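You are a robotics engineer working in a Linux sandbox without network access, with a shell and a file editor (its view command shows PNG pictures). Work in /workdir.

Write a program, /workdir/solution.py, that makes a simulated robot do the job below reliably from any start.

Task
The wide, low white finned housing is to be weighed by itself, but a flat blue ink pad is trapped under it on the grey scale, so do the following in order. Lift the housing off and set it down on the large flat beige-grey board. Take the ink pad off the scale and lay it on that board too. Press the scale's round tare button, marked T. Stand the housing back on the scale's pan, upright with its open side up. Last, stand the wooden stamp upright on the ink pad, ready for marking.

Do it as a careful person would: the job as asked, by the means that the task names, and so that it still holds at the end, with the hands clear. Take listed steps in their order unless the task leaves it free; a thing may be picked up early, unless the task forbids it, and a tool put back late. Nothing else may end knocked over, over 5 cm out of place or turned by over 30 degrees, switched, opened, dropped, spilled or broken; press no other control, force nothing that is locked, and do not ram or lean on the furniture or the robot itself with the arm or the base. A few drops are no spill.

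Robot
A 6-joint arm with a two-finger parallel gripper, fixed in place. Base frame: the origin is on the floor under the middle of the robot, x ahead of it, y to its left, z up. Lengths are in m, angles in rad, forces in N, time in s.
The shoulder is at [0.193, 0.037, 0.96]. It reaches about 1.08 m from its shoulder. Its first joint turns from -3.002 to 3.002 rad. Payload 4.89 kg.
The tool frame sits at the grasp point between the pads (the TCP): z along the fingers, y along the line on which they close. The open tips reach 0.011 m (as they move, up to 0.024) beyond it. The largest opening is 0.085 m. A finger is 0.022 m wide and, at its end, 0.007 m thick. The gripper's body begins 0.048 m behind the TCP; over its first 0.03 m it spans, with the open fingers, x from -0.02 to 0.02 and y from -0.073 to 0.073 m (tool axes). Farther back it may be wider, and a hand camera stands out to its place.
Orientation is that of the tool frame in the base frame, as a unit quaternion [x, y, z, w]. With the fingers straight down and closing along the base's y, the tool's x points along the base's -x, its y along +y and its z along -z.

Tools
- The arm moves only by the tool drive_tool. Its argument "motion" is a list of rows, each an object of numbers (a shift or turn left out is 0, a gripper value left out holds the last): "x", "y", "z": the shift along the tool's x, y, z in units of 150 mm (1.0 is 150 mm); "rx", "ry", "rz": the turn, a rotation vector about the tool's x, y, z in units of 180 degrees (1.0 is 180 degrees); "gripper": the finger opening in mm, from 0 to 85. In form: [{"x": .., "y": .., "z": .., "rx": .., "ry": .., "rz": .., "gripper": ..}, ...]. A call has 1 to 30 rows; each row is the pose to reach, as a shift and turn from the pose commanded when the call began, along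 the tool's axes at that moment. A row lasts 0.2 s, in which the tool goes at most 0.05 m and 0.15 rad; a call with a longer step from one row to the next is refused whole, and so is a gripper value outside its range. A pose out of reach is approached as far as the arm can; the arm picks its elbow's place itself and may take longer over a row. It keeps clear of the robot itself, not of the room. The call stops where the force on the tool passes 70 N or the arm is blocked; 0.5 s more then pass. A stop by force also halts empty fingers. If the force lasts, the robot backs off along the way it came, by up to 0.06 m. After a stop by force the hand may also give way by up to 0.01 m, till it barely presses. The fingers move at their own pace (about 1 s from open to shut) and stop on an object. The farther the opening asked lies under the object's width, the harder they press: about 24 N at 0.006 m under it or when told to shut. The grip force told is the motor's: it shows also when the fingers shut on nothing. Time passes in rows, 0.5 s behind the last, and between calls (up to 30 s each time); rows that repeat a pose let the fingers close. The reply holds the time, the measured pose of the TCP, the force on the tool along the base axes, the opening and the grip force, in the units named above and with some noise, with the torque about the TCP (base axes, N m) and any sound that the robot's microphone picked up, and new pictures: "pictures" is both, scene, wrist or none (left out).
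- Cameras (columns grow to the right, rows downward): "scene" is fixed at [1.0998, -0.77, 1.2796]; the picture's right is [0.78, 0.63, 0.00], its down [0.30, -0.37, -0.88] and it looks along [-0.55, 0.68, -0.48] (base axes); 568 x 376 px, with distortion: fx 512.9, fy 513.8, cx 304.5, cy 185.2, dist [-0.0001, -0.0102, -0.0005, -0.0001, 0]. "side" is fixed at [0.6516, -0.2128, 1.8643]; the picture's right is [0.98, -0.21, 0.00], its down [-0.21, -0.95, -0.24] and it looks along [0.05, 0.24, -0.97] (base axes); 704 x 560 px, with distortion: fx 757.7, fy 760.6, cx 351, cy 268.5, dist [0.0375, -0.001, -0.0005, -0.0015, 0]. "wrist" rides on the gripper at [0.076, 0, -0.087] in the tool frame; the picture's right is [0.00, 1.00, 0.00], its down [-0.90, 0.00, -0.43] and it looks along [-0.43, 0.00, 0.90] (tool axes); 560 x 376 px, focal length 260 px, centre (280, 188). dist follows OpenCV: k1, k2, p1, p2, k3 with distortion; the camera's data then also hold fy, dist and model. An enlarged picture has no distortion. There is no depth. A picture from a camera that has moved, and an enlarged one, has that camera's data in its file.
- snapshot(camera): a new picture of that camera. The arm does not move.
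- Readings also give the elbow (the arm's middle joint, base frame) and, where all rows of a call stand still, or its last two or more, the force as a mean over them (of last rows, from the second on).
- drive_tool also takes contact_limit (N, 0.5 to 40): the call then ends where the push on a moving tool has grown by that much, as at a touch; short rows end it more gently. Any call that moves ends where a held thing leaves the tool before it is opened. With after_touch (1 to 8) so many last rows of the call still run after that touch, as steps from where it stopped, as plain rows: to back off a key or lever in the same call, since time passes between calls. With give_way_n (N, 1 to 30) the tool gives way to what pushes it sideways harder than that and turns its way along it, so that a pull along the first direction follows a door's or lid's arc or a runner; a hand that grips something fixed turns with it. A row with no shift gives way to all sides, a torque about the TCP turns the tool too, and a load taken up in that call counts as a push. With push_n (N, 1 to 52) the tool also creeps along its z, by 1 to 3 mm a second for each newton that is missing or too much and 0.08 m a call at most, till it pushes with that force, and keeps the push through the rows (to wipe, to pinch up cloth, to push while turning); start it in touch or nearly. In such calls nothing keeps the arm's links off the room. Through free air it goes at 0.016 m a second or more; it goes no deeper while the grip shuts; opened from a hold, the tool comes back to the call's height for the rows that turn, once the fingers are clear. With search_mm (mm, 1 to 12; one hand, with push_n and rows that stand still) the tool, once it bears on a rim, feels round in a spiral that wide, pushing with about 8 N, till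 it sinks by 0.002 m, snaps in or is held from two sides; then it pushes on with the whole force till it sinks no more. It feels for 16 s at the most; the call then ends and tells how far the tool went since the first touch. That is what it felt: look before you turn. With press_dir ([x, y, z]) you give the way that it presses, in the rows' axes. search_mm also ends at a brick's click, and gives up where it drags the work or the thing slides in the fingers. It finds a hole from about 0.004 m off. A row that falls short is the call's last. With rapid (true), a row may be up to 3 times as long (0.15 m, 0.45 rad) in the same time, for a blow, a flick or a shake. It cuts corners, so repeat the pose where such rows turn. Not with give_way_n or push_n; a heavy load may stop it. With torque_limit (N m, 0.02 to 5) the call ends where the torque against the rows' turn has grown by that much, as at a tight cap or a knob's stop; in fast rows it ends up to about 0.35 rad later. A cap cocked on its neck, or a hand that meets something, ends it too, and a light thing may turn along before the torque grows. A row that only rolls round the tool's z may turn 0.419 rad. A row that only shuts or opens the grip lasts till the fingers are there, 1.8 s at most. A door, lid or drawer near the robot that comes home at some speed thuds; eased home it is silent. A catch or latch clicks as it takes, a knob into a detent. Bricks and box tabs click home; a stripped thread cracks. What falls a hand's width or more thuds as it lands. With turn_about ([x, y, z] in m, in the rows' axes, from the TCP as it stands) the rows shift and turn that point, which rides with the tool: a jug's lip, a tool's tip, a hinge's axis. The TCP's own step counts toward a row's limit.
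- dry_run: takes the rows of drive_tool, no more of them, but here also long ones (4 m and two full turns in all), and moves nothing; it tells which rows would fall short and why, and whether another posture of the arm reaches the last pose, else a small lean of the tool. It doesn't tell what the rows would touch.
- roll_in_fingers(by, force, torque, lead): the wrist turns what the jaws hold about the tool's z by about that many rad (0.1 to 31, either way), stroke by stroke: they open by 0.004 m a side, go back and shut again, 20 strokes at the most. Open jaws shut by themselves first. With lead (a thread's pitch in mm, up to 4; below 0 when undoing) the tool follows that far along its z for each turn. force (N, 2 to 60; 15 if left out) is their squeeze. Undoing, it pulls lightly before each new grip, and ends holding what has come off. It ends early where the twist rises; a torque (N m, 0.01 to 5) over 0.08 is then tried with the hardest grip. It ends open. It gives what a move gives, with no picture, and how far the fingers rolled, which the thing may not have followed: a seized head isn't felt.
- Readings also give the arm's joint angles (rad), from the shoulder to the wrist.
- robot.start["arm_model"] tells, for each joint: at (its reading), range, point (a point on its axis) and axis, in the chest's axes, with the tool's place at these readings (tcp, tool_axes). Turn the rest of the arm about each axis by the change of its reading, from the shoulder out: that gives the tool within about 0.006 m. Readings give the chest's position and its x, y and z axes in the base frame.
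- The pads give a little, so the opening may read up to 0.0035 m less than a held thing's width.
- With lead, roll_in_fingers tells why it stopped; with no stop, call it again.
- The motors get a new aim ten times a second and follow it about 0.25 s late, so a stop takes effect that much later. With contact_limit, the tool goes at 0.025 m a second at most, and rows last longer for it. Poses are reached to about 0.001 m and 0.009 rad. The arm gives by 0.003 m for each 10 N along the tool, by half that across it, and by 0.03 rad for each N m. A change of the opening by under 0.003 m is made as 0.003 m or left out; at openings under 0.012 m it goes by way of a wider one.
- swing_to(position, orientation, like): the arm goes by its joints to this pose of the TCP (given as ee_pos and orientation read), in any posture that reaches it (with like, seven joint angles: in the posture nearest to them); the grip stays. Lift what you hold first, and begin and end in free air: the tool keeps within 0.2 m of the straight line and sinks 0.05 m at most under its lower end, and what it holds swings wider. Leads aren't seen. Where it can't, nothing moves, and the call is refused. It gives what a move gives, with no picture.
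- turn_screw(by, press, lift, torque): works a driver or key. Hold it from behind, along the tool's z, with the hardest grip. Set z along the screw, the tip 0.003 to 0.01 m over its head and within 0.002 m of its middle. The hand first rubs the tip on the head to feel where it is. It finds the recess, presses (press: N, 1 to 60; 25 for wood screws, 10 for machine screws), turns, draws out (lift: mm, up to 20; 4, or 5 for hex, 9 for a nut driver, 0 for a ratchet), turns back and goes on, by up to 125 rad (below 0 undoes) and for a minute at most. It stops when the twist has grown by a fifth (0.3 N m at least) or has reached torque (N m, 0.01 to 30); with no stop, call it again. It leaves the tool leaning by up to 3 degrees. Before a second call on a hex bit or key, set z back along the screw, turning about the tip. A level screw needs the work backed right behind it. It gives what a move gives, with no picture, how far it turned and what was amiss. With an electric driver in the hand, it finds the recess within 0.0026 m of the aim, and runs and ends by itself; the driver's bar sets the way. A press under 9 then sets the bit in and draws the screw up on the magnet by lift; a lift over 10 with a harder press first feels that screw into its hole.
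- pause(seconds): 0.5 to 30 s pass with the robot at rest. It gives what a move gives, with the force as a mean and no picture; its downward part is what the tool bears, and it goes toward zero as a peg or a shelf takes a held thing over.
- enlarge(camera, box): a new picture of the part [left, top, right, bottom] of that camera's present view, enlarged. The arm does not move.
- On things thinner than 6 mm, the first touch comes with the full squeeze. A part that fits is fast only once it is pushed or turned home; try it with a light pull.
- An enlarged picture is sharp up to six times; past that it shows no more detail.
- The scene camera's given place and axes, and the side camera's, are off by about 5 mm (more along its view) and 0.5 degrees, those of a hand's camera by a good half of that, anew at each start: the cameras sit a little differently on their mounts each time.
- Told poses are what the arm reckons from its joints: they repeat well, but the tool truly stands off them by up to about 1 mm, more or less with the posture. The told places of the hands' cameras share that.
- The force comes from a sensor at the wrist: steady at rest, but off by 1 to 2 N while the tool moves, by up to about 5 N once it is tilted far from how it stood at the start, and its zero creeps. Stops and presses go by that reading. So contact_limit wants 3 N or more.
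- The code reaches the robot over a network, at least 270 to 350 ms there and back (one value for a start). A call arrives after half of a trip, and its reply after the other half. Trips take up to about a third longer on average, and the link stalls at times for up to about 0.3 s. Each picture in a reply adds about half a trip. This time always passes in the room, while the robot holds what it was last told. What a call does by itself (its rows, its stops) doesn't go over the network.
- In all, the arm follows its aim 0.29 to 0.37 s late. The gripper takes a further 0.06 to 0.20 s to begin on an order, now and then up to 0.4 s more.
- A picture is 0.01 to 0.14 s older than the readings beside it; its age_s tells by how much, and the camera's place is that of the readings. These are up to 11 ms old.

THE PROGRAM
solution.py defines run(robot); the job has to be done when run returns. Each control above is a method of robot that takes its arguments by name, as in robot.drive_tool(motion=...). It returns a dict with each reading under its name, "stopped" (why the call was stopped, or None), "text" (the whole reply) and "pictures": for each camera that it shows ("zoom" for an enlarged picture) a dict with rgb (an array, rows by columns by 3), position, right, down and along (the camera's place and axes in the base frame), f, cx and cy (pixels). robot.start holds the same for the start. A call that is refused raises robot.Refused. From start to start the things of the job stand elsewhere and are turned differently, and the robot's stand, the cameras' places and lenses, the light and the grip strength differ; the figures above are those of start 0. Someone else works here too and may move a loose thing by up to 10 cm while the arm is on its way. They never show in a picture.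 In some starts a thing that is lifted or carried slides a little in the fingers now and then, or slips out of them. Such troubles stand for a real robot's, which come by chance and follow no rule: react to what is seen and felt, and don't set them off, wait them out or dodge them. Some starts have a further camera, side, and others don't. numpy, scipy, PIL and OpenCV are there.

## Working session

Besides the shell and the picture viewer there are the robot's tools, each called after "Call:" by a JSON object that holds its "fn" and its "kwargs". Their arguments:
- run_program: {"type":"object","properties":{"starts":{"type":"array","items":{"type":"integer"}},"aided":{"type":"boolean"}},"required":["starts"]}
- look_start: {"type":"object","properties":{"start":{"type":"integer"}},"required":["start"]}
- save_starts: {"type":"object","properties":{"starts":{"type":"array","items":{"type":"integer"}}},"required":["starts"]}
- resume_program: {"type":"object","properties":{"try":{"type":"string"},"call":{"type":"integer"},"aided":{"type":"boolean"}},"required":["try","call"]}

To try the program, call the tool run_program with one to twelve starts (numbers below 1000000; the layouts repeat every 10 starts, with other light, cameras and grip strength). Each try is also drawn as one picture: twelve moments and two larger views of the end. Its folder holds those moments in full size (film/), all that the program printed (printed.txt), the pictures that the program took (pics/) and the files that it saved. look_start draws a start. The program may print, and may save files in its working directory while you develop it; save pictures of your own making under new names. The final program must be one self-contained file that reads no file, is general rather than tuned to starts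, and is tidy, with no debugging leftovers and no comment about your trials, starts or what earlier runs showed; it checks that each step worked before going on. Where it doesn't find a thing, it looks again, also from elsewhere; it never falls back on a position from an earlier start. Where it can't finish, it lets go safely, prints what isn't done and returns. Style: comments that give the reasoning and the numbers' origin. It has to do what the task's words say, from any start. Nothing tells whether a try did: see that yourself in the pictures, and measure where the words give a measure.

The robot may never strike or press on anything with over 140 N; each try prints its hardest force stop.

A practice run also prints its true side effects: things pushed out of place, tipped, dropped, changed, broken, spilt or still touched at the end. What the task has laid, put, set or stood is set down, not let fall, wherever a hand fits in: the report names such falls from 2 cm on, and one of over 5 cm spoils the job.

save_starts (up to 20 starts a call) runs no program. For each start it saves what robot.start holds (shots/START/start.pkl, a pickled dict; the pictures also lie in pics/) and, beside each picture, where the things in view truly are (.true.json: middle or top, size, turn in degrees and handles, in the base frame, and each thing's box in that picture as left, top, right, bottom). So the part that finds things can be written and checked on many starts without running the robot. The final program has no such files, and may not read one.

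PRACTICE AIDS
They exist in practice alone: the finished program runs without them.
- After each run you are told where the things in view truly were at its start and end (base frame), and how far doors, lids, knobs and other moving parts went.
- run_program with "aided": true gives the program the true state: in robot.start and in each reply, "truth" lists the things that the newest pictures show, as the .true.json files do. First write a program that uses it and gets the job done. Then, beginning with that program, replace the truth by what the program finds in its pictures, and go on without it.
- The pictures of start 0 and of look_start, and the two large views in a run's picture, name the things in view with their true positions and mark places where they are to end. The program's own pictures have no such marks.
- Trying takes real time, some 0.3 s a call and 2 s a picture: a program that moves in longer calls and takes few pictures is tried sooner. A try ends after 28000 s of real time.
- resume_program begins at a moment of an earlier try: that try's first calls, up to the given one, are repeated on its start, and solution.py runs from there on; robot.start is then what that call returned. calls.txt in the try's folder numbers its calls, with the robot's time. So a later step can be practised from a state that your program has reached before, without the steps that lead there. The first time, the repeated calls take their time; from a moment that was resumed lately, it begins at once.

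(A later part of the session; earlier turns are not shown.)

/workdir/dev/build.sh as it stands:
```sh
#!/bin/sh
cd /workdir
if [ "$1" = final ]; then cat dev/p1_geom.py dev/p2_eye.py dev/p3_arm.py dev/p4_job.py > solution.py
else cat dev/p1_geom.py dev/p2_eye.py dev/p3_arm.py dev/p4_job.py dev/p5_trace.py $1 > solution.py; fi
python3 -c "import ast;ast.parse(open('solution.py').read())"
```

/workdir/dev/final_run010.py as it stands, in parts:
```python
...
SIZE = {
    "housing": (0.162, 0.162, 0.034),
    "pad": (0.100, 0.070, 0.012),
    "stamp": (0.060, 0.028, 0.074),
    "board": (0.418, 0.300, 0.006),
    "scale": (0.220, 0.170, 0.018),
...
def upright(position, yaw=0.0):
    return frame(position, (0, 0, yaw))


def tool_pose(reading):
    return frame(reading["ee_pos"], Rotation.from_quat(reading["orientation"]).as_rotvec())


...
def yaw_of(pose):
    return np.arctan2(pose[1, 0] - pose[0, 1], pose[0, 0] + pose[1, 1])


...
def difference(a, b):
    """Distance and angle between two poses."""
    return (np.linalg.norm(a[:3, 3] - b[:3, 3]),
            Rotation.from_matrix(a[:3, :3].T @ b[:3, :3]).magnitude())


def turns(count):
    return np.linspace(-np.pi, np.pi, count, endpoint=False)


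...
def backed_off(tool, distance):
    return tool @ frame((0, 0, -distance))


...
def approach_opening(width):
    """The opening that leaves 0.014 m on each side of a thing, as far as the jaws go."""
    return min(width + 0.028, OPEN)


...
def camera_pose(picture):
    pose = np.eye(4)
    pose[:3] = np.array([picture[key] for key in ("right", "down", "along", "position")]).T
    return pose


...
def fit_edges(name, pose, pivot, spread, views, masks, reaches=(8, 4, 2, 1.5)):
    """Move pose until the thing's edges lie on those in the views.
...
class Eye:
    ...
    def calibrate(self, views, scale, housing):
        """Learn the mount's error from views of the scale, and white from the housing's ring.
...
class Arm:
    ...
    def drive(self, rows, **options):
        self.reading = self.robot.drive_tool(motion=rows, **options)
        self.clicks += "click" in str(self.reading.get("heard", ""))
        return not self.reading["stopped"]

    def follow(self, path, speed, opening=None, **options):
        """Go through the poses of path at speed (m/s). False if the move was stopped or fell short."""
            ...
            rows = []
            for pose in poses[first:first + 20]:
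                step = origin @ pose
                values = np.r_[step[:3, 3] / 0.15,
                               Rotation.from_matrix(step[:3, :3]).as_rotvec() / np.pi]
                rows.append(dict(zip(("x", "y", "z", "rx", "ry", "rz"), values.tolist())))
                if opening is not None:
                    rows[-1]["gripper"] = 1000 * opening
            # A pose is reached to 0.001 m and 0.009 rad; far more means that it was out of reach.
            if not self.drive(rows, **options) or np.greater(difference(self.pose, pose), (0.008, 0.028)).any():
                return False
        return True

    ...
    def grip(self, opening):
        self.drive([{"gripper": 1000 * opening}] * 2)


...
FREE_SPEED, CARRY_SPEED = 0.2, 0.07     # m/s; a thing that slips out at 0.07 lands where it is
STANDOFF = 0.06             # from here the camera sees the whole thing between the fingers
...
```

View /tmp/ab.png

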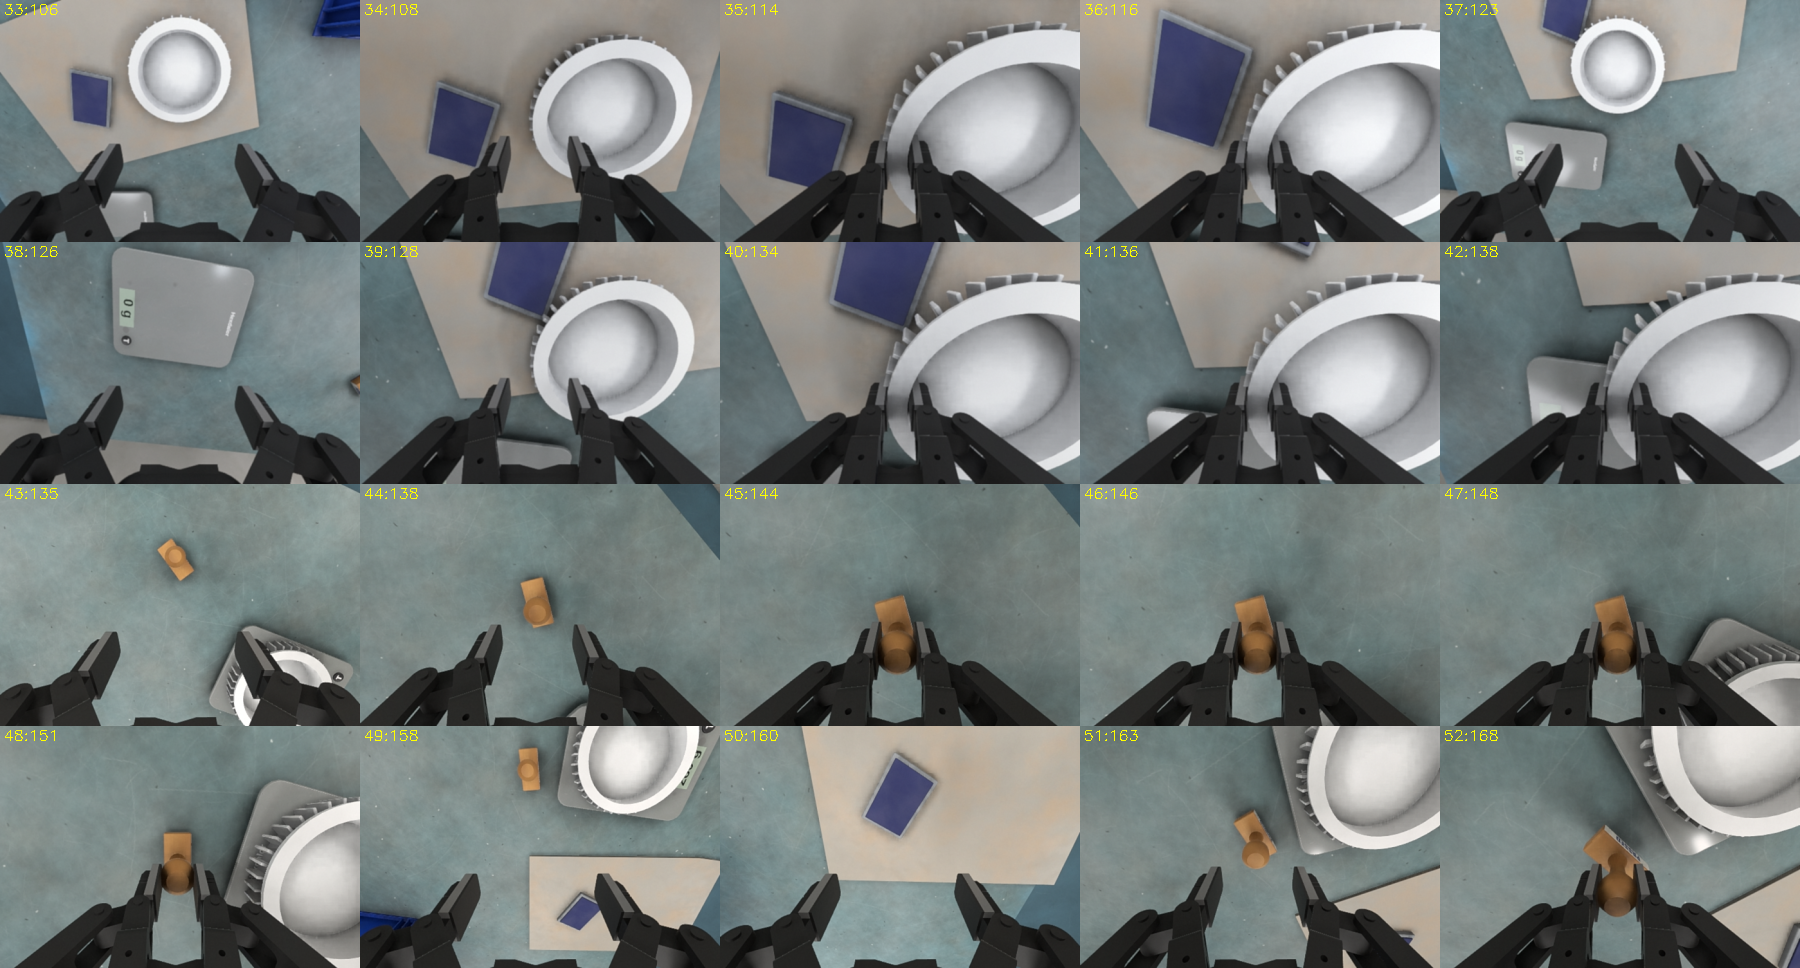

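```bash
cd /workdir && awk 'length>104 {print FILENAME":"FNR": "length": "$0}' dev/p[1-4]*.py; for f in dev/p[1-4]*.py; do echo "--- $f"; head -3 $f | cut -c1-60; echo ...; tail -3 $f | cut -c1-60; done; python3 -m pyflakes --version; python3 -m pycodestyle --version
```

```text
dev/p2_aided.py:2: 135: NAMES={'housing':'wide downlight housing','pad':'ink pad','stamp':'rubber stamp','board':'grey work board','scale':'kitchen scale pan'}
dev/p2_aided.py:14: 116:         r=s.robot.snapshot(camera='wrist'); r['tag']=tag or sys._getframe(1).f_code.co_name; LOG.append(r); return r
dev/p2_eye.py:61: 105: STAMP_RESTS = (((0, 0, 0), 0.03), ((0, 1.94, 0), 0.03), ((0, -1.94, 0), 0.03), ((np.pi / 2, 0, 0), 0.03),
dev/p2_eye.py:381: 108:             fit = max((fit_edges(name, *start, spread, [view], [unhidden]) for start in zip(poses, pivots)),
dev/p2_eye.py:394: 106:         self.mount = np.linalg.inv(tool_pose(robot.start)) @ camera_pose(robot.start["pictures"]["wrist"])
dev/p3_arm.py:99: 112:             if not self.drive(rows, **options) or np.greater(difference(self.pose, pose), (0.008, 0.028)).any():
dev/p4_job.py:126: 105:         choices = sorted(((turn, more) for turn in turns(16) for more in np.radians(range(-45, 46, 15))),
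dev/p4_job.py:238: 107:                 failures = sum(np.less(difference(take, bad), (0.02, 0.5)).all() for bad in self.bad_takes)
dev/p4_job.py:347: 106:         self.arm.follow([backed_off(take, STANDOFF - 0.01)], FREE_SPEED / 2, approach_opening(grip.width))
dev/p4_job.py:456: 110:             scale = self.eye.calibrate(views, self.things["scale"], self.things["housing"]) if views else None
dev/p4_job.py:464: 105:         self.things["pad"] = upright(np.r_[self.things["housing"][:2, 3], self.table + SIZE["scale"][2]],
dev/p4_job_old.py:169: 124:         return [hand_pose((0, 0, KNOB_HEIGHT - 0.007 * (depth > 0.01)), yaw, lean) @ frame((0, 0, depth - tip_reach(0.027)))
dev/p4_job_old.py:191: 108:             cost += 20 * (np.linalg.norm(grip[:3, 3] - (0, 0, KNOB_HEIGHT-0.007)) if name == "stamp" else 0)
dev/p4_job_old.py:299: 138:             if t is not None: print('      slide', name, np.round(1000*(t[:3,3]-self.things[name][:3,3]),1), 'F', self.arm.steady_force())
dev/p4_job_old.py:341: 130:         for yaw, lean, roll, distance in ((0, 0, 0, 0.3), (1.7, -0.3, 0, 0.26), (-1.7, 0.0, 0.2, 0.26), (-2.6, -0.4, -0.2, 0.36)):
--- dev/p1_geom.py
"""Weigh the housing by itself, then stand the stamp on the 

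The wrist camera finds each thing by fitting its known shape
...
    return by_knob + [Grip(upright((0, 0, length / 2), yaw) 
                           @ frame((0, 0, 0.004 - tip_reach(
                      for yaw in turns(24) for side in (-np.
--- dev/p2_aided.py
import pickle, sys
NAMES={'housing':'wide downlight housing','pad':'ink pad','s
LOG=[]
...
        T={o['name']:o for o in view['truth']}
        if T.get(NAMES[name],{}).get('tilt',0)>30: raise Unf
        return true_pose(view,name)
--- dev/p2_eye.py

# ----------------------------------------------------------

...
                                          for view in views]
        self.gains = self.gains * white.mean() / white
        return fit.pose
--- dev/p3_arm.py

# ----------------------------------------------------------

...

    def grip(self, opening):
        self.drive([{"gripper": 1000 * opening}] * 2)
--- dev/p4_job.py


# ----------------------------------------------------------
...
                job.give_up()
            return
    print("Done: the housing is on the tared scale, and the 
--- dev/p4_job_old.py

# ----------------------------------------------------------

...
        job.transfer("stamp", "pad")
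    except Unfinished as why:
        print("NOT DONE", why)
python3.13: No module named pyflakes
python3.13: No module named pycodestyle
```

```bash
cd /workdir && mkdir -p dev/bak2 && cp dev/p[1-4]_*.py dev/bak2/ && python3 - <<'EOF'
import re
def sub(f,a,b):
    s=open(f).read(); assert s.count(a)==1,(f,a,s.count(a)); open(f,'w').write(s.replace(a,b))
g,e,r,j='dev/p1_geom.py','dev/p2_eye.py','dev/p3_arm.py','dev/p4_job.py'
sub(g,'body]\n\n\n\n# A way','body]\n\n\n# A way')
sub(e,'''STAMP_RESTS = (((0, 0, 0), 0.03), ((0, 1.94, 0), 0.03), ((0, -1.94, 0), 0.03), ((np.pi / 2, 0, 0), 0.03),
               ((-np.pi / 2, 0, 0), 0.037), ((-np.pi / 2, 0, 0), 0.048))


# A fitted''','''STAMP_RESTS = (((0, 0, 0), 0.03), ((0, 1.94, 0), 0.03), ((0, -1.94, 0), 0.03),
               ((np.pi / 2, 0, 0), 0.03), ((-np.pi / 2, 0, 0), 0.037), ((-np.pi / 2, 0, 0), 0.048))

# A fitted''')
sub(e,'''            fit = max((fit_edges(name, *start, spread, [view], [unhidden]) for start in zip(poses, pivots)),
                      key=lambda fit: (fit.agreement > 0.7, fit.agreement ** 2 * fit.in_sight
                                       - 0.3 * difference(fit.pose, poses[0])[1]))
''','''            fits = [fit_edges(name, *start, spread, [view], [unhidden]) for start in zip(poses, pivots)]
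            fit = max(fits, key=lambda fit: (fit.agreement > 0.7, fit.agreement ** 2 * fit.in_sight
                                             - 0.3 * difference(fit.pose, poses[0])[1]))
''')
sub(e,'''        self.mount = np.linalg.inv(tool_pose(robot.start)) @ camera_pose(robot.start["pictures"]["wrist"])
''','''        camera = camera_pose(robot.start["pictures"]["wrist"])
        self.mount = np.linalg.inv(tool_pose(robot.start)) @ camera
''')
sub(r,'''            # A pose is reached to 0.001 m and 0.009 rad; far more means that it was out of reach.
            if not self.drive(rows, **options) or np.greater(difference(self.pose, pose), (0.008, 0.028)).any():
''','''            unstopped = self.drive(rows, **options)
            # A pose is reached to 0.001 m and 0.009 rad; far more means that it was out of reach.
            if not unstopped or np.greater(difference(self.pose, pose), (0.008, 0.028)).any():
''')
sub(j,'''        choices = sorted(((turn, more) for turn in turns(16) for more in np.radians(range(-45, 46, 15))),
                         key=lambda choice: 0.3 * abs(choice[0]) + max(choice[1], -0.6 * choice[1]))
''','''        choices = [(turn, more) for turn in turns(16) for more in np.radians(range(-45, 46, 15))]
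        choices.sort(key=lambda choice: 0.3 * abs(choice[0]) + max(choice[1], -0.6 * choice[1]))
''')
sub(j,'''                failures = sum(np.less(difference(take, bad), (0.02, 0.5)).all() for bad in self.bad_takes)
''','''                failures = sum(np.less(difference(take, bad), (0.02, 0.5)).all()
                               for bad in self.bad_takes)
''')
sub(j,'''        self.arm.follow([backed_off(take, STANDOFF - 0.01)], FREE_SPEED / 2, approach_opening(grip.width))
''','''        # The first 0.01 m of the way in gives the fingers time to open for this grip.
        self.arm.follow([backed_off(take, STANDOFF - 0.01)], FREE_SPEED / 2,
                        approach_opening(grip.width))
''')
sub(j,'''            scale = self.eye.calibrate(views, self.things["scale"], self.things["housing"]) if views else None
            if scale is not None:
''','''            if not views:
                continue
            scale = self.eye.calibrate(views, self.things["scale"], self.things["housing"])
            if scale is not None:
''')
sub(j,'''        self.things["pad"] = upright(np.r_[self.things["housing"][:2, 3], self.table + SIZE["scale"][2]],
                                     yaw_of(scale))
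''','''        under_housing = np.r_[self.things["housing"][:2, 3], self.table + SIZE["scale"][2]]
        self.things["pad"] = upright(under_housing, yaw_of(scale))
''')
for f in (e,r):
    s=open(f).read()
    if s.startswith('\n# ---'): open(f,'w').write('\n'+s)
EOF
dev/build.sh final; diff dev/final_run010.py solution.py; awk 'length>104' solution.py; dev/build.sh dev/p6_faults.py
```

```text
154d153
< 
191a191
> 
251,253c251,252
< STAMP_RESTS = (((0, 0, 0), 0.03), ((0, 1.94, 0), 0.03), ((0, -1.94, 0), 0.03), ((np.pi / 2, 0, 0), 0.03),
<                ((-np.pi / 2, 0, 0), 0.037), ((-np.pi / 2, 0, 0), 0.048))
< 
---
> STAMP_RESTS = (((0, 0, 0), 0.03), ((0, 1.94, 0), 0.03), ((0, -1.94, 0), 0.03),
>                ((np.pi / 2, 0, 0), 0.03), ((-np.pi / 2, 0, 0), 0.037), ((-np.pi / 2, 0, 0), 0.048))
571,573c570,572
<             fit = max((fit_edges(name, *start, spread, [view], [unhidden]) for start in zip(poses, pivots)),
<                       key=lambda fit: (fit.agreement > 0.7, fit.agreement ** 2 * fit.in_sight
<                                        - 0.3 * difference(fit.pose, poses[0])[1]))
---
>             fits = [fit_edges(name, *start, spread, [view], [unhidden]) for start in zip(poses, pivots)]
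>             fit = max(fits, key=lambda fit: (fit.agreement > 0.7, fit.agreement ** 2 * fit.in_sight
>                                              - 0.3 * difference(fit.pose, poses[0])[1]))
584c583,584
<         self.mount = np.linalg.inv(tool_pose(robot.start)) @ camera_pose(robot.start["pictures"]["wrist"])
---
>         camera = camera_pose(robot.start["pictures"]["wrist"])
>         self.mount = np.linalg.inv(tool_pose(robot.start)) @ camera
608a609
> 
704a706
>             unstopped = self.drive(rows, **options)
706c708
<             if not self.drive(rows, **options) or np.greater(difference(self.pose, pose), (0.008, 0.028)).any():
---
>             if not unstopped or np.greater(difference(self.pose, pose), (0.008, 0.028)).any():
845,846c847,848
<         choices = sorted(((turn, more) for turn in turns(16) for more in np.radians(range(-45, 46, 15))),
<                          key=lambda choice: 0.3 * abs(choice[0]) + max(choice[1], -0.6 * choice[1]))
---
>         choices = [(turn, more) for turn in turns(16) for more in np.radians(range(-45, 46, 15))]
>         choices.sort(key=lambda choice: 0.3 * abs(choice[0]) + max(choice[1], -0.6 * choice[1]))
957c959,960
<                 failures = sum(np.less(difference(take, bad), (0.02, 0.5)).all() for bad in self.bad_takes)
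---
>                 failures = sum(np.less(difference(take, bad), (0.02, 0.5)).all()
>                                for bad in self.bad_takes)
1066c1069,1071
<         self.arm.follow([backed_off(take, STANDOFF - 0.01)], FREE_SPEED / 2, approach_opening(grip.width))
---
>         # The first 0.01 m of the way in gives the fingers time to open for this grip.
>         self.arm.follow([backed_off(take, STANDOFF - 0.01)], FREE_SPEED / 2,
>                         approach_opening(grip.width))
1175c1180,1182
<             scale = self.eye.calibrate(views, self.things["scale"], self.things["housing"]) if views else None
---
>             if not views:
>                 continue
>             scale = self.eye.calibrate(views, self.things["scale"], self.things["housing"])
1183,1184c1190,1191
<         self.things["pad"] = upright(np.r_[self.things["housing"][:2, 3], self.table + SIZE["scale"][2]],
<                                      yaw_of(scale))
---
>         under_housing = np.r_[self.things["housing"][:2, 3], self.table + SIZE["scale"][2]]
>         self.things["pad"] = upright(under_housing, yaw_of(scale))
```

Call:
{"fn": "run_program", "kwargs": {"starts": [41,42,43,44,45,46,47,48,49,50], "aided": true}}

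```text
start 41: the program ran to its end; ended at 340 s after 195 calls; force stops 0; side effects: none; picture: runs/012_start41/film.png
truly, at the start (base frame, m): wide downlight housing middle [0.698, -0.11, 0.807], turned -90.0 degrees; grey work board middle [0.693, 0.166, 0.763], turned -176.0 degrees; kitchen scale tare button middle [0.594, -0.165, 0.779], slid to -0.0 (shut 0.0, open 0.002); kitchen scale pan top [0.698, -0.11, 0.778], turned -90.0 degrees; rubber stamp middle [1.053, -0.084, 0.797], turned 73.0 degrees; kitchen scale middle [0.68, -0.11, 0.769], turned -90.0 degrees
truly, at the end (base frame, m): wide downlight housing middle [0.7, -0.115, 0.795], turned -87.0 degrees; grey work board middle [0.693, 0.166, 0.763], turned -176.0 degrees; ink pad middle [0.777, 0.17, 0.772], turned -116.0 degrees; kitchen scale tare button middle [0.594, -0.165, 0.779], slid to -0.0 (shut 0.0, open 0.002); kitchen scale pan top [0.698, -0.11, 0.778], turned -90.0 degrees; rubber stamp middle [0.777, 0.17, 0.815], turned 63.0 degrees; kitchen scale middle [0.68, -0.11, 0.769], turned -90.0 degrees
truly, parts that move: kitchen scale tare button slides from 0 (shut) to 2 (open) mm: -0 at the start, -0 to 2 on the way, -0 at the end
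! FAULT ('housing', False) [ 0.679 -0.124  0.845]
! FAULT ('pad', False) [ 0.714 -0.063  0.816]
! FAULT ('housing', True) [ 0.701 -0.015  0.831]
! 210.8 grip<put  stopped in row 2: the held thing left the tool; the commanded pose is 
! held housing 43 [0.013 0.175]
! FAULT ('stamp', True) [ 0.976 -0.041  0.832]
! held stamp 55 [0.009 0.112]
Done: the housing is on the tared scale, and the stamp stands on the pad on the board.
! time 339.6 pictures 68 cpu 36 table 0.7596

start 42: the program ran to its end; ended at 389 s after 216 calls; force stops 0; side effects: none; picture: runs/012_start42/film.png
truly, at the start (base frame, m): wide downlight housing middle [0.698, -0.21, 0.807], turned -90.0 degrees; grey work board middle [0.641, 0.148, 0.763], turned -8.0 degrees; kitchen scale tare button middle [0.594, -0.265, 0.779], slid to -0.0 (shut 0.0, open 0.002); kitchen scale pan top [0.698, -0.21, 0.778], turned -90.0 degrees; rubber stamp middle [0.928, -0.166, 0.797], turned 43.0 degrees
truly, at the end (base frame, m): wide downlight housing middle [0.698, -0.209, 0.795], turned -106.0 degrees; grey work board middle [0.641, 0.148, 0.763], turned -8.0 degrees; ink pad middle [0.727, 0.137, 0.772], turned -69.0 degrees; kitchen scale tare button middle [0.594, -0.265, 0.779], slid to -0.0 (shut 0.0, open 0.002); kitchen scale pan top [0.698, -0.21, 0.778], turned -90.0 degrees; rubber stamp middle [0.727, 0.138, 0.815], turned -68.0 degrees; kitchen scale middle [0.68, -0.21, 0.769], turned -90.0 degrees
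truly, parts that move: kitchen scale tare button slides from 0 (shut) to 2 (open) mm: -0 at the start, -0 to 2 on the way, -0 at the end
! FAULT ('housing', False) [ 0.684 -0.246  0.844]
! FAULT ('pad', False) [ 0.706 -0.117  0.817]
! FAULT ('housing', True) [0.538 0.043 0.82 ]
! FAULT ('stamp', True) [ 0.906 -0.163  0.832]
Done: the housing is on the tared scale, and the stamp stands on the pad on the board.
! time 388.8 pictures 75 cpu 55 table 0.7599

start 43: the program ran to its end; ended at 397 s after 231 calls; force stops 0; side effects: none; picture: runs/012_start43/film.png
truly, at the start (base frame, m): wide downlight housing middle [0.698, -0.16, 0.807], turned -90.0 degrees; grey work board middle [0.629, 0.147, 0.763], turned -166.0 degrees; kitchen scale tare button middle [0.594, -0.215, 0.779], slid to -0.0 (shut 0.0, open 0.002); kitchen scale pan top [0.698, -0.16, 0.778], turned -90.0 degrees; rubber stamp middle [0.921, 0.0, 0.797], turned 15.0 degrees; kitchen scale middle [0.68, -0.16, 0.769], turned -90.0 degrees
truly, at the end (base frame, m): wide downlight housing middle [0.698, -0.162, 0.795], turned -72.0 degrees; grey work board middle [0.629, 0.147, 0.763], turned -166.0 degrees; ink pad middle [0.71, 0.165, 0.772], turned -106.0 degrees; kitchen scale tare button middle [0.594, -0.215, 0.779], slid to -0.0 (shut 0.0, open 0.002); kitchen scale pan top [0.698, -0.16, 0.778], turned -90.0 degrees; rubber stamp middle [0.709, 0.166, 0.815], turned 73.0 degrees; kitchen scale middle [0.68, -0.16, 0.769], turned -90.0 degrees
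truly, parts that move: kitchen scale tare button slides from 0 (shut) to 2 (open) mm: -0 at the start, -0 to 2 on the way, -0 at the end
! FAULT ('housing', False) [ 0.632 -0.095  0.832]
! FAULT ('pad', False) [ 0.698 -0.131  0.817]
! 149.1 carry<put  stopped in row 5: the held thing left the tool; the commanded pose is 
! FAULT ('housing', True) [ 0.697 -0.039  0.831]
! held housing 50 [0.025 0.06 ]
! 264.5 carry<put  stopped in row 1: the held thing left the tool; the commanded pose is 
! FAULT ('stamp', True) [0.874 0.014 0.833]
! held stamp 66 [0.009 0.058]
Done: the housing is on the tared scale, and the stamp stands on the pad on the board.
! time 395.9 pictures 79 cpu 53 table 0.7592

start 44: the program ran to its end; ended at 451 s after 248 calls; force stops 0; side effects: none; picture: runs/012_start44/film.png
truly, at the start (base frame, m): wide downlight housing middle [0.648, -0.21, 0.807], turned -90.0 degrees; grey work board middle [0.724, 0.122, 0.763], turned 17.0 degrees; kitchen scale tare button middle [0.544, -0.265, 0.779], slid to -0.0 (shut 0.0, open 0.002); kitchen scale pan top [0.648, -0.21, 0.778], turned -90.0 degrees; rubber stamp middle [1.044, -0.298, 0.797], turned -36.0 degrees; kitchen scale middle [0.63, -0.21, 0.769], turned -90.0 degrees
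truly, at the end (base frame, m): wide downlight housing middle [0.648, -0.21, 0.795], turned -108.0 degrees; grey work board middle [0.724, 0.122, 0.763], turned 17.0 degrees; ink pad middle [0.644, 0.098, 0.772], turned -102.0 degrees; kitchen scale tare button middle [0.544, -0.265, 0.779], slid to -0.0 (shut 0.0, open 0.002); kitchen scale pan top [0.648, -0.21, 0.778], turned -90.0 degrees; rubber stamp middle [0.645, 0.099, 0.815], turned 78.0 degrees; kitchen scale middle [0.63, -0.21, 0.769], turned -90.0 degrees
truly, parts that move: kitchen scale tare button slides from 0 (shut) to 2 (open) mm: -0 at the start, -0 to 2 on the way, -0 at the end
! FAULT ('housing', False) [ 0.67  -0.227  0.844]
! FAULT ('pad', False) [ 0.646 -0.108  0.817]
! FAULT ('housing', True) [ 0.617 -0.131  0.833]
! FAULT ('stamp', True) [ 1.026 -0.26   0.836]
! held stamp 59 None
Done: the housing is on the tared scale, and the stamp stands on the pad on the board.
! time 450.7 pictures 88 cpu 61 table 0.7598

start 45: the program ran to its end; ended at 413 s after 230 calls; force stops 0; side effects: none; picture: runs/012_start45/film.png
truly, at the start (base frame, m): wide downlight housing middle [0.698, -0.16, 0.807], turned -90.0 degrees; grey work board middle [0.614, 0.179, 0.763], turned -3.0 degrees; kitchen scale tare button middle [0.594, -0.215, 0.779], slid to -0.0 (shut 0.0, open 0.002); kitchen scale pan top [0.698, -0.16, 0.778], turned -90.0 degrees; rubber stamp middle [0.78, -0.036, 0.797], turned -21.0 degrees; kitchen scale middle [0.68, -0.16, 0.769], turned -90.0 degrees
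truly, at the end (base frame, m): wide downlight housing middle [0.698, -0.158, 0.795], turned -93.0 degrees; grey work board middle [0.614, 0.179, 0.763], turned -3.0 degrees; ink pad middle [0.696, 0.187, 0.772], turned -66.0 degrees; kitchen scale tare button middle [0.594, -0.215, 0.779], slid to -0.0 (shut 0.0, open 0.002); kitchen scale pan top [0.698, -0.16, 0.778], turned -90.0 degrees; rubber stamp middle [0.696, 0.188, 0.815], turned -66.0 degrees; kitchen scale middle [0.68, -0.16, 0.769], turned -90.0 degrees
truly, parts that move: kitchen scale tare button slides from 0 (shut) to 2 (open) mm: -0 at the start, -0 to 2 on the way, -0 at the end
! FAULT ('housing', False) [ 0.658 -0.148  0.844]
! FAULT ('pad', False) [ 0.692 -0.142  0.817]
! 171.6 carry<put  stopped in row 5: the held thing left the tool; the commanded pose is 
! held housing 46 [0.024 0.033]
! FAULT ('housing', True) [ 0.53  -0.024  0.845]
! FAULT ('stamp', True) [0.715 0.091 0.852]
! held stamp 65 None
Done: the housing is on the tared scale, and the stamp stands on the pad on the board.
! time 412.0 pictures 79 cpu 62 table 0.7599

start 46: the program ran to its end; ended at 412 s after 231 calls; force stops 0; side effects: none; picture: runs/012_start46/film.png
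truly, at the start (base frame, m): wide downlight housing middle [0.698, -0.16, 0.807], turned -90.0 degrees; grey work board middle [0.61, 0.164, 0.763], turned 93.0 degrees; ink pad middle [0.698, -0.16, 0.784], turned -90.0 degrees; kitchen scale tare button middle [0.594, -0.215, 0.779], slid to -0.0 (shut 0.0, open 0.002); kitchen scale pan top [0.698, -0.16, 0.778], turned -90.0 degrees; rubber stamp middle [0.995, -0.102, 0.797], turned 10.0 degrees; kitchen scale middle [0.68, -0.16, 0.769], turned -90.0 degrees
truly, at the end (base frame, m): wide downlight housing middle [0.696, -0.162, 0.795], turned -90.0 degrees; grey work board middle [0.61, 0.164, 0.763], turned 93.0 degrees; ink pad middle [0.613, 0.081, 0.772], turned -86.0 degrees; kitchen scale tare button middle [0.594, -0.215, 0.779], slid to -0.0 (shut 0.0, open 0.002); kitchen scale pan top [0.698, -0.16, 0.778], turned -90.0 degrees; rubber stamp middle [0.613, 0.081, 0.815], turned 95.0 degrees; kitchen scale middle [0.68, -0.16, 0.769], turned -90.0 degrees
truly, parts that move: kitchen scale tare button slides from 0 (shut) to 2 (open) mm: -0 at the start, -0 to 2 on the way, -0 at the end
! FAULT ('housing', False) [ 0.675 -0.13   0.844]
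! FAULT ('pad', False) [ 0.678 -0.105  0.815]
! held housing 48 [0.022 0.01 ]
! FAULT ('housing', True) [ 0.735 -0.023  0.853]
! FAULT ('stamp', True) [ 0.956 -0.105  0.837]
! held stamp 73 [0.021 0.073]
Done: the housing is on the tared scale, and the stamp stands on the pad on the board.
! time 411.1 pictures 83 cpu 60 table 0.7588

start 47: the program ran to its end; ended at 476 s after 248 calls; force stops 0; side effects: none; picture: runs/012_start47/film.png
truly, at the start (base frame, m): wide downlight housing middle [0.748, -0.16, 0.807], turned -90.0 degrees; grey work board middle [0.607, 0.21, 0.763], turned 179.0 degrees; ink pad middle [0.748, -0.16, 0.784], turned -90.0 degrees; kitchen scale tare button middle [0.644, -0.215, 0.779], slid to -0.0 (shut 0.0, open 0.002); kitchen scale pan top [0.748, -0.16, 0.778], turned -90.0 degrees; rubber stamp middle [0.849, -0.015, 0.797], turned -94.0 degrees
truly, at the end (base frame, m): wide downlight housing middle [0.749, -0.161, 0.795], turned -90.0 degrees; grey work board middle [0.607, 0.21, 0.763], turned 179.0 degrees; ink pad middle [0.69, 0.208, 0.772], turned -90.0 degrees; kitchen scale tare button middle [0.644, -0.215, 0.779], slid to -0.0 (shut 0.0, open 0.002); kitchen scale pan top [0.748, -0.16, 0.778], turned -90.0 degrees; rubber stamp middle [0.689, 0.209, 0.815], turned -90.0 degrees; kitchen scale middle [0.73, -0.16, 0.769], turned -90.0 degrees
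truly, parts that move: kitchen scale tare button slides from 0 (shut) to 2 (open) mm: -0 at the start, -0 to 2 on the way, -0 at the end
! FAULT ('housing', False) [ 0.722 -0.194  0.846]
! FAULT ('pad', False) [ 0.736 -0.09   0.817]
! FAULT ('housing', True) [0.544 0.05  0.822]
! FAULT ('stamp', True) [0.707 0.158 0.851]
Done: the housing is on the tared scale, and the stamp stands on the pad on the board.
! time 475.7 pictures 89 cpu 69 table 0.7601

start 48: the program ran to its end; ended at 425 s after 223 calls; force stops 0; side effects: none; picture: runs/012_start48/film.png
truly, at the start (base frame, m): wide downlight housing middle [0.648, -0.21, 0.807], turned -90.0 degrees; grey work board middle [0.765, 0.129, 0.763], turned 105.0 degrees; ink pad middle [0.648, -0.21, 0.784], turned -90.0 degrees; kitchen scale tare button middle [0.544, -0.265, 0.779], slid to -0.0 (shut 0.0, open 0.002); kitchen scale pan top [0.648, -0.21, 0.778], turned -90.0 degrees; rubber stamp middle [0.886, -0.336, 0.797], turned -62.0 degrees
truly, at the end (base frame, m): wide downlight housing middle [0.647, -0.209, 0.795], turned -106.0 degrees; grey work board middle [0.765, 0.129, 0.763], turned 105.0 degrees; ink pad middle [0.786, 0.049, 0.772], turned -75.0 degrees; kitchen scale tare button middle [0.544, -0.265, 0.779], slid to -0.0 (shut 0.0, open 0.002); kitchen scale pan top [0.648, -0.21, 0.778], turned -90.0 degrees; rubber stamp middle [0.786, 0.05, 0.815], turned 106.0 degrees; kitchen scale middle [0.63, -0.21, 0.769], turned -90.0 degrees
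truly, parts that move: kitchen scale tare button slides from 0 (shut) to 2 (open) mm: -0 at the start, -0 to 2 on the way, -0 at the end
! FAULT ('housing', False) [ 0.66  -0.21   0.844]
! FAULT ('pad', False) [ 0.67  -0.167  0.817]
! FAULT ('housing', True) [0.63  0.028 0.83 ]
! FAULT ('stamp', True) [ 0.877 -0.259  0.834]
! held stamp 60 None
Done: the housing is on the tared scale, and the stamp stands on the pad on the board.
! time 424.4 pictures 79 cpu 63 table 0.7605

start 49: the program ran to its end; ended at 464 s after 248 calls; force stops 0; side effects: none; picture: runs/012_start49/film.png
truly, at the start (base frame, m): wide downlight housing middle [0.648, -0.21, 0.807], turned -90.0 degrees; grey work board middle [0.707, 0.108, 0.763], turned -88.0 degrees; kitchen scale tare button middle [0.544, -0.265, 0.779], slid to -0.0 (shut 0.0, open 0.002); kitchen scale pan top [0.648, -0.21, 0.778], turned -90.0 degrees; rubber stamp middle [0.788, -0.168, 0.797], turned 7.0 degrees
truly, at the end (base frame, m): wide downlight housing middle [0.648, -0.209, 0.795], turned -90.0 degrees; grey work board middle [0.707, 0.108, 0.763], turned -88.0 degrees; ink pad middle [0.712, 0.022, 0.772], turned -87.0 degrees; kitchen scale tare button middle [0.544, -0.265, 0.779], slid to -0.0 (shut 0.0, open 0.002); kitchen scale pan top [0.648, -0.21, 0.778], turned -90.0 degrees; rubber stamp middle [0.711, 0.022, 0.815], turned 91.0 degrees; kitchen scale middle [0.63, -0.21, 0.769], turned -90.0 degrees
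truly, parts that move: kitchen scale tare button slides from 0 (shut) to 2 (open) mm: -0 at the start, -0 to 2 on the way, -0 at the end
! FAULT ('housing', False) [ 0.659 -0.214  0.845]
! held housing 13 [0.013 0.149]
! FAULT ('pad', False) [ 0.674 -0.113  0.817]
! FAULT ('housing', True) [ 0.599 -0.06   0.832]
! FAULT ('stamp', True) [ 0.716 -0.032  0.854]
Done: the housing is on the tared scale, and the stamp stands on the pad on the board.
! time 463.1 pictures 88 cpu 75 table 0.7594

start 50: the program ran to its end; ended at 396 s after 215 calls; force stops 0; side effects: none; picture: runs/012_start50/film.png
truly, at the start (base frame, m): wide downlight housing middle [0.748, -0.11, 0.807], turned -90.0 degrees; grey work board middle [0.649, 0.207, 0.763], turned 6.0 degrees; kitchen scale tare button middle [0.644, -0.165, 0.779], slid to -0.0 (shut 0.0, open 0.002); kitchen scale pan top [0.748, -0.11, 0.778], turned -90.0 degrees; rubber stamp middle [0.986, -0.245, 0.797], turned -32.0 degrees; kitchen scale middle [0.73, -0.11, 0.769], turned -90.0 degrees
truly, at the end (base frame, m): wide downlight housing middle [0.748, -0.111, 0.795], turned -92.0 degrees; grey work board middle [0.649, 0.207, 0.763], turned 7.0 degrees; ink pad middle [0.737, 0.218, 0.772], turned -113.0 degrees; kitchen scale tare button middle [0.644, -0.165, 0.779], slid to -0.0 (shut 0.0, open 0.002); kitchen scale pan top [0.748, -0.11, 0.778], turned -90.0 degrees; rubber stamp middle [0.737, 0.219, 0.815], turned -114.0 degrees; kitchen scale middle [0.73, -0.11, 0.769], turned -90.0 degrees
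truly, parts that move: kitchen scale tare button slides from 0 (shut) to 2 (open) mm: -0 at the start, -0 to 2 on the way, -0 at the end
! FAULT ('housing', False) [ 0.705 -0.104  0.845]
! FAULT ('pad', False) [ 0.747 -0.07   0.817]
! FAULT ('housing', True) [0.691 0.033 0.822]
! 222.7 grip<put  stopped in row 2: the held thing left the tool; the commanded pose is 
! FAULT ('stamp', True) [ 0.911 -0.066  0.833]
Done: the housing is on the tared scale, and the stamp stands on the pad on the board.
! time 395.8 pictures 75 cpu 55 table 0.7597
```

```bash
cd /workdir && dev/build.sh final && cp solution.py dev/final_v2.py && wc -l solution.py && grep -nEi "truth|pickle|open\(|debug|FAULT|start [0-9]" solution.py
```

```text
1231 solution.py
504:        return max(fits, key=lambda fit: fit.agreement * fit.in_sight, default=None)
```

Call:
{"fn": "run_program", "kwargs": {"starts": [110,111,112,113,114,115,116,117,118,119]}}

```text
start 110: the program ran to its end; ended at 272 s after 152 calls; force stops 0; side effects: none; picture: runs/013_start110/film.png
truly, at the start (base frame, m): wide downlight housing middle [0.748, -0.11, 0.807], turned -90.0 degrees; grey work board middle [0.649, 0.207, 0.763], turned 6.0 degrees; kitchen scale tare button middle [0.644, -0.165, 0.779], slid to -0.0 (shut 0.0, open 0.002); kitchen scale pan top [0.748, -0.11, 0.778], turned -90.0 degrees; rubber stamp middle [0.986, -0.245, 0.797], turned -32.0 degrees; kitchen scale middle [0.73, -0.11, 0.769], turned -90.0 degrees
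truly, at the end (base frame, m): wide downlight housing middle [0.748, -0.112, 0.795], turned -87.0 degrees; grey work board middle [0.649, 0.207, 0.763], turned 6.0 degrees; ink pad middle [0.736, 0.219, 0.772], turned -113.0 degrees; kitchen scale tare button middle [0.644, -0.165, 0.779], slid to -0.0 (shut 0.0, open 0.002); kitchen scale pan top [0.748, -0.11, 0.778], turned -90.0 degrees; rubber stamp middle [0.736, 0.219, 0.815], turned -114.0 degrees; kitchen scale middle [0.73, -0.11, 0.769], turned -90.0 degrees
truly, parts that move: kitchen scale tare button slides from 0 (shut) to 2 (open) mm: -0 at the start, -0 to 2 on the way, -0 at the end
Done: the housing is on the tared scale, and the stamp stands on the pad on the board.

start 111: the program ran to its end; ended at 251 s after 140 calls; force stops 0; side effects: none; picture: runs/013_start111/film.png
truly, at the start (base frame, m): wide downlight housing middle [0.698, -0.11, 0.807], turned -90.0 degrees; grey work board middle [0.693, 0.166, 0.763], turned -176.0 degrees; kitchen scale tare button middle [0.594, -0.165, 0.779], slid to -0.0 (shut 0.0, open 0.002); kitchen scale pan top [0.698, -0.11, 0.778], turned -90.0 degrees; rubber stamp middle [1.053, -0.084, 0.797], turned 73.0 degrees; kitchen scale middle [0.68, -0.11, 0.769], turned -90.0 degrees
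truly, at the end (base frame, m): wide downlight housing middle [0.696, -0.11, 0.795], turned -91.0 degrees; grey work board middle [0.693, 0.166, 0.763], turned -176.0 degrees; ink pad middle [0.773, 0.17, 0.772], turned -116.0 degrees; kitchen scale tare button middle [0.594, -0.165, 0.779], slid to -0.0 (shut 0.0, open 0.002); kitchen scale pan top [0.698, -0.11, 0.778], turned -90.0 degrees; rubber stamp middle [0.773, 0.171, 0.815], turned 63.0 degrees; kitchen scale middle [0.68, -0.11, 0.769], turned -90.0 degrees
truly, parts that move: kitchen scale tare button slides from 0 (shut) to 2 (open) mm: -0 at the start, -0 to 2 on the way, -0 at the end
Done: the housing is on the tared scale, and the stamp stands on the pad on the board.

start 112: the program ran to its end; ended at 267 s after 150 calls; force stops 0; side effects: none; picture: runs/013_start112/film.png
truly, at the start (base frame, m): wide downlight housing middle [0.698, -0.21, 0.807], turned -90.0 degrees; grey work board middle [0.641, 0.148, 0.763], turned -8.0 degrees; ink pad middle [0.698, -0.21, 0.784], turned -90.0 degrees; kitchen scale tare button middle [0.594, -0.265, 0.779], slid to -0.0 (shut 0.0, open 0.002); kitchen scale pan top [0.698, -0.21, 0.778], turned -90.0 degrees; rubber stamp middle [0.928, -0.166, 0.797], turned 43.0 degrees; kitchen scale middle [0.68, -0.21, 0.769], turned -90.0 degrees
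truly, at the end (base frame, m): wide downlight housing middle [0.699, -0.212, 0.795], turned -105.0 degrees; grey work board middle [0.641, 0.148, 0.763], turned -8.0 degrees; ink pad middle [0.728, 0.136, 0.772], turned -68.0 degrees; kitchen scale tare button middle [0.594, -0.265, 0.779], slid to -0.0 (shut 0.0, open 0.002); kitchen scale pan top [0.698, -0.21, 0.778], turned -90.0 degrees; rubber stamp middle [0.728, 0.136, 0.815], turned 112.0 degrees; kitchen scale middle [0.68, -0.21, 0.769], turned -90.0 degrees
truly, parts that move: kitchen scale tare button slides from 0 (shut) to 2 (open) mm: -0 at the start, -0 to 2 on the way, -0 at the end
Done: the housing is on the tared scale, and the stamp stands on the pad on the board.

start 113: the program ran to its end; ended at 283 s after 158 calls; force stops 0; side effects: none; picture: runs/013_start113/film.png
truly, at the start (base frame, m): wide downlight housing middle [0.698, -0.16, 0.807], turned -90.0 degrees; grey work board middle [0.629, 0.147, 0.763], turned -166.0 degrees; kitchen scale tare button middle [0.594, -0.215, 0.779], slid to -0.0 (shut 0.0, open 0.002); kitchen scale pan top [0.698, -0.16, 0.778], turned -90.0 degrees; rubber stamp middle [0.921, 0.0, 0.797], turned 15.0 degrees; kitchen scale middle [0.68, -0.16, 0.769], turned -90.0 degrees
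truly, at the end (base frame, m): wide downlight housing middle [0.699, -0.162, 0.795], turned -73.0 degrees; grey work board middle [0.629, 0.147, 0.763], turned -166.0 degrees; ink pad middle [0.71, 0.166, 0.772], turned -106.0 degrees; kitchen scale tare button middle [0.594, -0.215, 0.779], slid to -0.0 (shut 0.0, open 0.002); kitchen scale pan top [0.698, -0.16, 0.778], turned -90.0 degrees; rubber stamp middle [0.71, 0.166, 0.815], turned 74.0 degrees; kitchen scale middle [0.68, -0.16, 0.769], turned -90.0 degrees
truly, parts that move: kitchen scale tare button slides from 0 (shut) to 2 (open) mm: -0 at the start, -0 to 2 on the way, -0 at the end
Done: the housing is on the tared scale, and the stamp stands on the pad on the board.

start 114: the program ran to its end; ended at 312 s after 171 calls; force stops 0; side effects: none; picture: runs/013_start114/film.png
truly, at the start (base frame, m): wide downlight housing middle [0.648, -0.21, 0.807], turned -90.0 degrees; grey work board middle [0.724, 0.122, 0.763], turned 17.0 degrees; kitchen scale tare button middle [0.544, -0.265, 0.779], slid to -0.0 (shut 0.0, open 0.002); kitchen scale pan top [0.648, -0.21, 0.778], turned -90.0 degrees; rubber stamp middle [1.044, -0.298, 0.797], turned -36.0 degrees; kitchen scale middle [0.63, -0.21, 0.769], turned -90.0 degrees
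truly, at the end (base frame, m): wide downlight housing middle [0.649, -0.209, 0.795], turned -108.0 degrees; grey work board middle [0.724, 0.122, 0.763], turned 17.0 degrees; ink pad middle [0.645, 0.099, 0.772], turned -103.0 degrees; kitchen scale tare button middle [0.544, -0.265, 0.779], slid to -0.0 (shut 0.0, open 0.002); kitchen scale pan top [0.648, -0.21, 0.778], turned -90.0 degrees; rubber stamp middle [0.646, 0.099, 0.815], turned 82.0 degrees; kitchen scale middle [0.63, -0.21, 0.769], turned -90.0 degrees
truly, parts that move: kitchen scale tare button slides from 0 (shut) to 2 (open) mm: -0 at the start, -0 to 2 on the way, -0 at the end
Done: the housing is on the tared scale, and the stamp stands on the pad on the board.

start 115: the program ran to its end; ended at 273 s after 144 calls; force stops 0; side effects: none; picture: runs/013_start115/film.png
truly, at the start (base frame, m): wide downlight housing middle [0.698, -0.16, 0.807], turned -90.0 degrees; grey work board middle [0.614, 0.179, 0.763], turned -3.0 degrees; ink pad middle [0.698, -0.16, 0.784], turned -90.0 degrees; kitchen scale tare button middle [0.594, -0.215, 0.779], slid to -0.0 (shut 0.0, open 0.002); kitchen scale pan top [0.698, -0.16, 0.778], turned -90.0 degrees; rubber stamp middle [0.78, -0.036, 0.797], turned -21.0 degrees
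truly, at the end (base frame, m): wide downlight housing middle [0.698, -0.158, 0.795], turned -95.0 degrees; grey work board middle [0.614, 0.179, 0.763], turned -3.0 degrees; ink pad middle [0.703, 0.176, 0.772], turned -62.0 degrees; kitchen scale tare button middle [0.594, -0.215, 0.779], slid to -0.0 (shut 0.0, open 0.002); kitchen scale pan top [0.698, -0.16, 0.778], turned -90.0 degrees; rubber stamp middle [0.703, 0.176, 0.815], turned -64.0 degrees; kitchen scale middle [0.68, -0.16, 0.769], turned -90.0 degrees
truly, parts that move: kitchen scale tare button slides from 0 (shut) to 2 (open) mm: -0 at the start, -0 to 2 on the way, -0 at the end
Done: the housing is on the tared scale, and the stamp stands on the pad on the board.

start 116: the program ran to its end; ended at 267 s after 152 calls; force stops 0; side effects: none; picture: runs/013_start116/film.png
truly, at the start (base frame, m): wide downlight housing middle [0.698, -0.16, 0.807], turned -90.0 degrees; grey work board middle [0.61, 0.164, 0.763], turned 93.0 degrees; ink pad middle [0.698, -0.16, 0.784], turned -90.0 degrees; kitchen scale tare button middle [0.594, -0.215, 0.779], slid to -0.0 (shut 0.0, open 0.002); kitchen scale pan top [0.698, -0.16, 0.778], turned -90.0 degrees; rubber stamp middle [0.995, -0.102, 0.797], turned 10.0 degrees; kitchen scale middle [0.68, -0.16, 0.769], turned -90.0 degrees
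truly, at the end (base frame, m): wide downlight housing middle [0.698, -0.161, 0.795], turned -90.0 degrees; grey work board middle [0.61, 0.164, 0.763], turned 93.0 degrees; ink pad middle [0.614, 0.081, 0.772], turned -87.0 degrees; kitchen scale tare button middle [0.594, -0.215, 0.779], slid to -0.0 (shut 0.0, open 0.002); kitchen scale pan top [0.698, -0.16, 0.778], turned -90.0 degrees; rubber stamp middle [0.612, 0.08, 0.815], turned -85.0 degrees; kitchen scale middle [0.68, -0.16, 0.769], turned -90.0 degrees
truly, parts that move: kitchen scale tare button slides from 0 (shut) to 2 (open) mm: -0 at the start, -0 to 2 on the way, -0 at the end
Done: the housing is on the tared scale, and the stamp stands on the pad on the board.

start 117: the program ran to its end; ended at 269 s after 148 calls; force stops 0; side effects: none; picture: runs/013_start117/film.png
truly, at the start (base frame, m): wide downlight housing middle [0.748, -0.16, 0.807], turned -90.0 degrees; grey work board middle [0.607, 0.21, 0.763], turned 179.0 degrees; ink pad middle [0.748, -0.16, 0.784], turned -90.0 degrees; kitchen scale tare button middle [0.644, -0.215, 0.779], slid to -0.0 (shut 0.0, open 0.002); kitchen scale pan top [0.748, -0.16, 0.778], turned -90.0 degrees; rubber stamp middle [0.849, -0.015, 0.797], turned -94.0 degrees
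truly, at the end (base frame, m): wide downlight housing middle [0.748, -0.161, 0.795], turned -91.0 degrees; grey work board middle [0.607, 0.21, 0.763], turned 179.0 degrees; ink pad middle [0.69, 0.208, 0.772], turned -60.0 degrees; kitchen scale tare button middle [0.644, -0.215, 0.779], slid to -0.0 (shut 0.0, open 0.002); kitchen scale pan top [0.748, -0.16, 0.778], turned -90.0 degrees; rubber stamp middle [0.69, 0.207, 0.815], turned -60.0 degrees; kitchen scale middle [0.73, -0.16, 0.769], turned -90.0 degrees
truly, parts that move: kitchen scale tare button slides from 0 (shut) to 2 (open) mm: -0 at the start, -0 to 2 on the way, -0 at the end
Done: the housing is on the tared scale, and the stamp stands on the pad on the board.

start 118: the program ran to its end; ended at 267 s after 150 calls; force stops 0; side effects: none; picture: runs/013_start118/film.png
truly, at the start (base frame, m): wide downlight housing middle [0.648, -0.21, 0.807], turned -90.0 degrees; grey work board middle [0.765, 0.129, 0.763], turned 105.0 degrees; ink pad middle [0.648, -0.21, 0.784], turned -90.0 degrees; kitchen scale tare button middle [0.544, -0.265, 0.779], slid to -0.0 (shut 0.0, open 0.002); kitchen scale pan top [0.648, -0.21, 0.778], turned -90.0 degrees; rubber stamp middle [0.886, -0.336, 0.797], turned -62.0 degrees; kitchen scale middle [0.63, -0.21, 0.769], turned -90.0 degrees
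truly, at the end (base frame, m): wide downlight housing middle [0.647, -0.21, 0.795], turned -73.0 degrees; grey work board middle [0.765, 0.129, 0.763], turned 105.0 degrees; ink pad middle [0.786, 0.049, 0.772], turned -105.0 degrees; kitchen scale tare button middle [0.544, -0.265, 0.779], slid to -0.0 (shut 0.0, open 0.002); kitchen scale pan top [0.648, -0.21, 0.778], turned -90.0 degrees; rubber stamp middle [0.785, 0.049, 0.815], turned -105.0 degrees; kitchen scale middle [0.63, -0.21, 0.769], turned -90.0 degrees; side bench crate middle [1.135, 0.36, 0.86], turned -93.0 degrees
truly, parts that move: kitchen scale tare button slides from 0 (shut) to 2 (open) mm: -0 at the start, -0 to 2 on the way, -0 at the end
Done: the housing is on the tared scale, and the stamp stands on the pad on the board.

start 119: the program ran to its end; ended at 269 s after 144 calls; force stops 0; side effects: none; picture: runs/013_start119/film.png
truly, at the start (base frame, m): wide downlight housing middle [0.648, -0.21, 0.807], turned -90.0 degrees; grey work board middle [0.707, 0.108, 0.763], turned -88.0 degrees; kitchen scale tare button middle [0.544, -0.265, 0.779], slid to -0.0 (shut 0.0, open 0.002); kitchen scale pan top [0.648, -0.21, 0.778], turned -90.0 degrees; rubber stamp middle [0.788, -0.168, 0.797], turned 7.0 degrees
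truly, at the end (base frame, m): wide downlight housing middle [0.647, -0.21, 0.795], turned -90.0 degrees; grey work board middle [0.707, 0.108, 0.763], turned -88.0 degrees; ink pad middle [0.712, 0.021, 0.772], turned -87.0 degrees; kitchen scale tare button middle [0.544, -0.265, 0.779], slid to -0.0 (shut 0.0, open 0.002); kitchen scale pan top [0.648, -0.21, 0.778], turned -90.0 degrees; rubber stamp middle [0.711, 0.022, 0.815], turned 92.0 degrees; kitchen scale middle [0.63, -0.21, 0.769], turned -90.0 degrees
truly, parts that move: kitchen scale tare button slides from 0 (shut) to 2 (open) mm: -0 at the start, -0 to 2 on the way, -0 at the end
Done: the housing is on the tared scale, and the stamp stands on the pad on the board.
```

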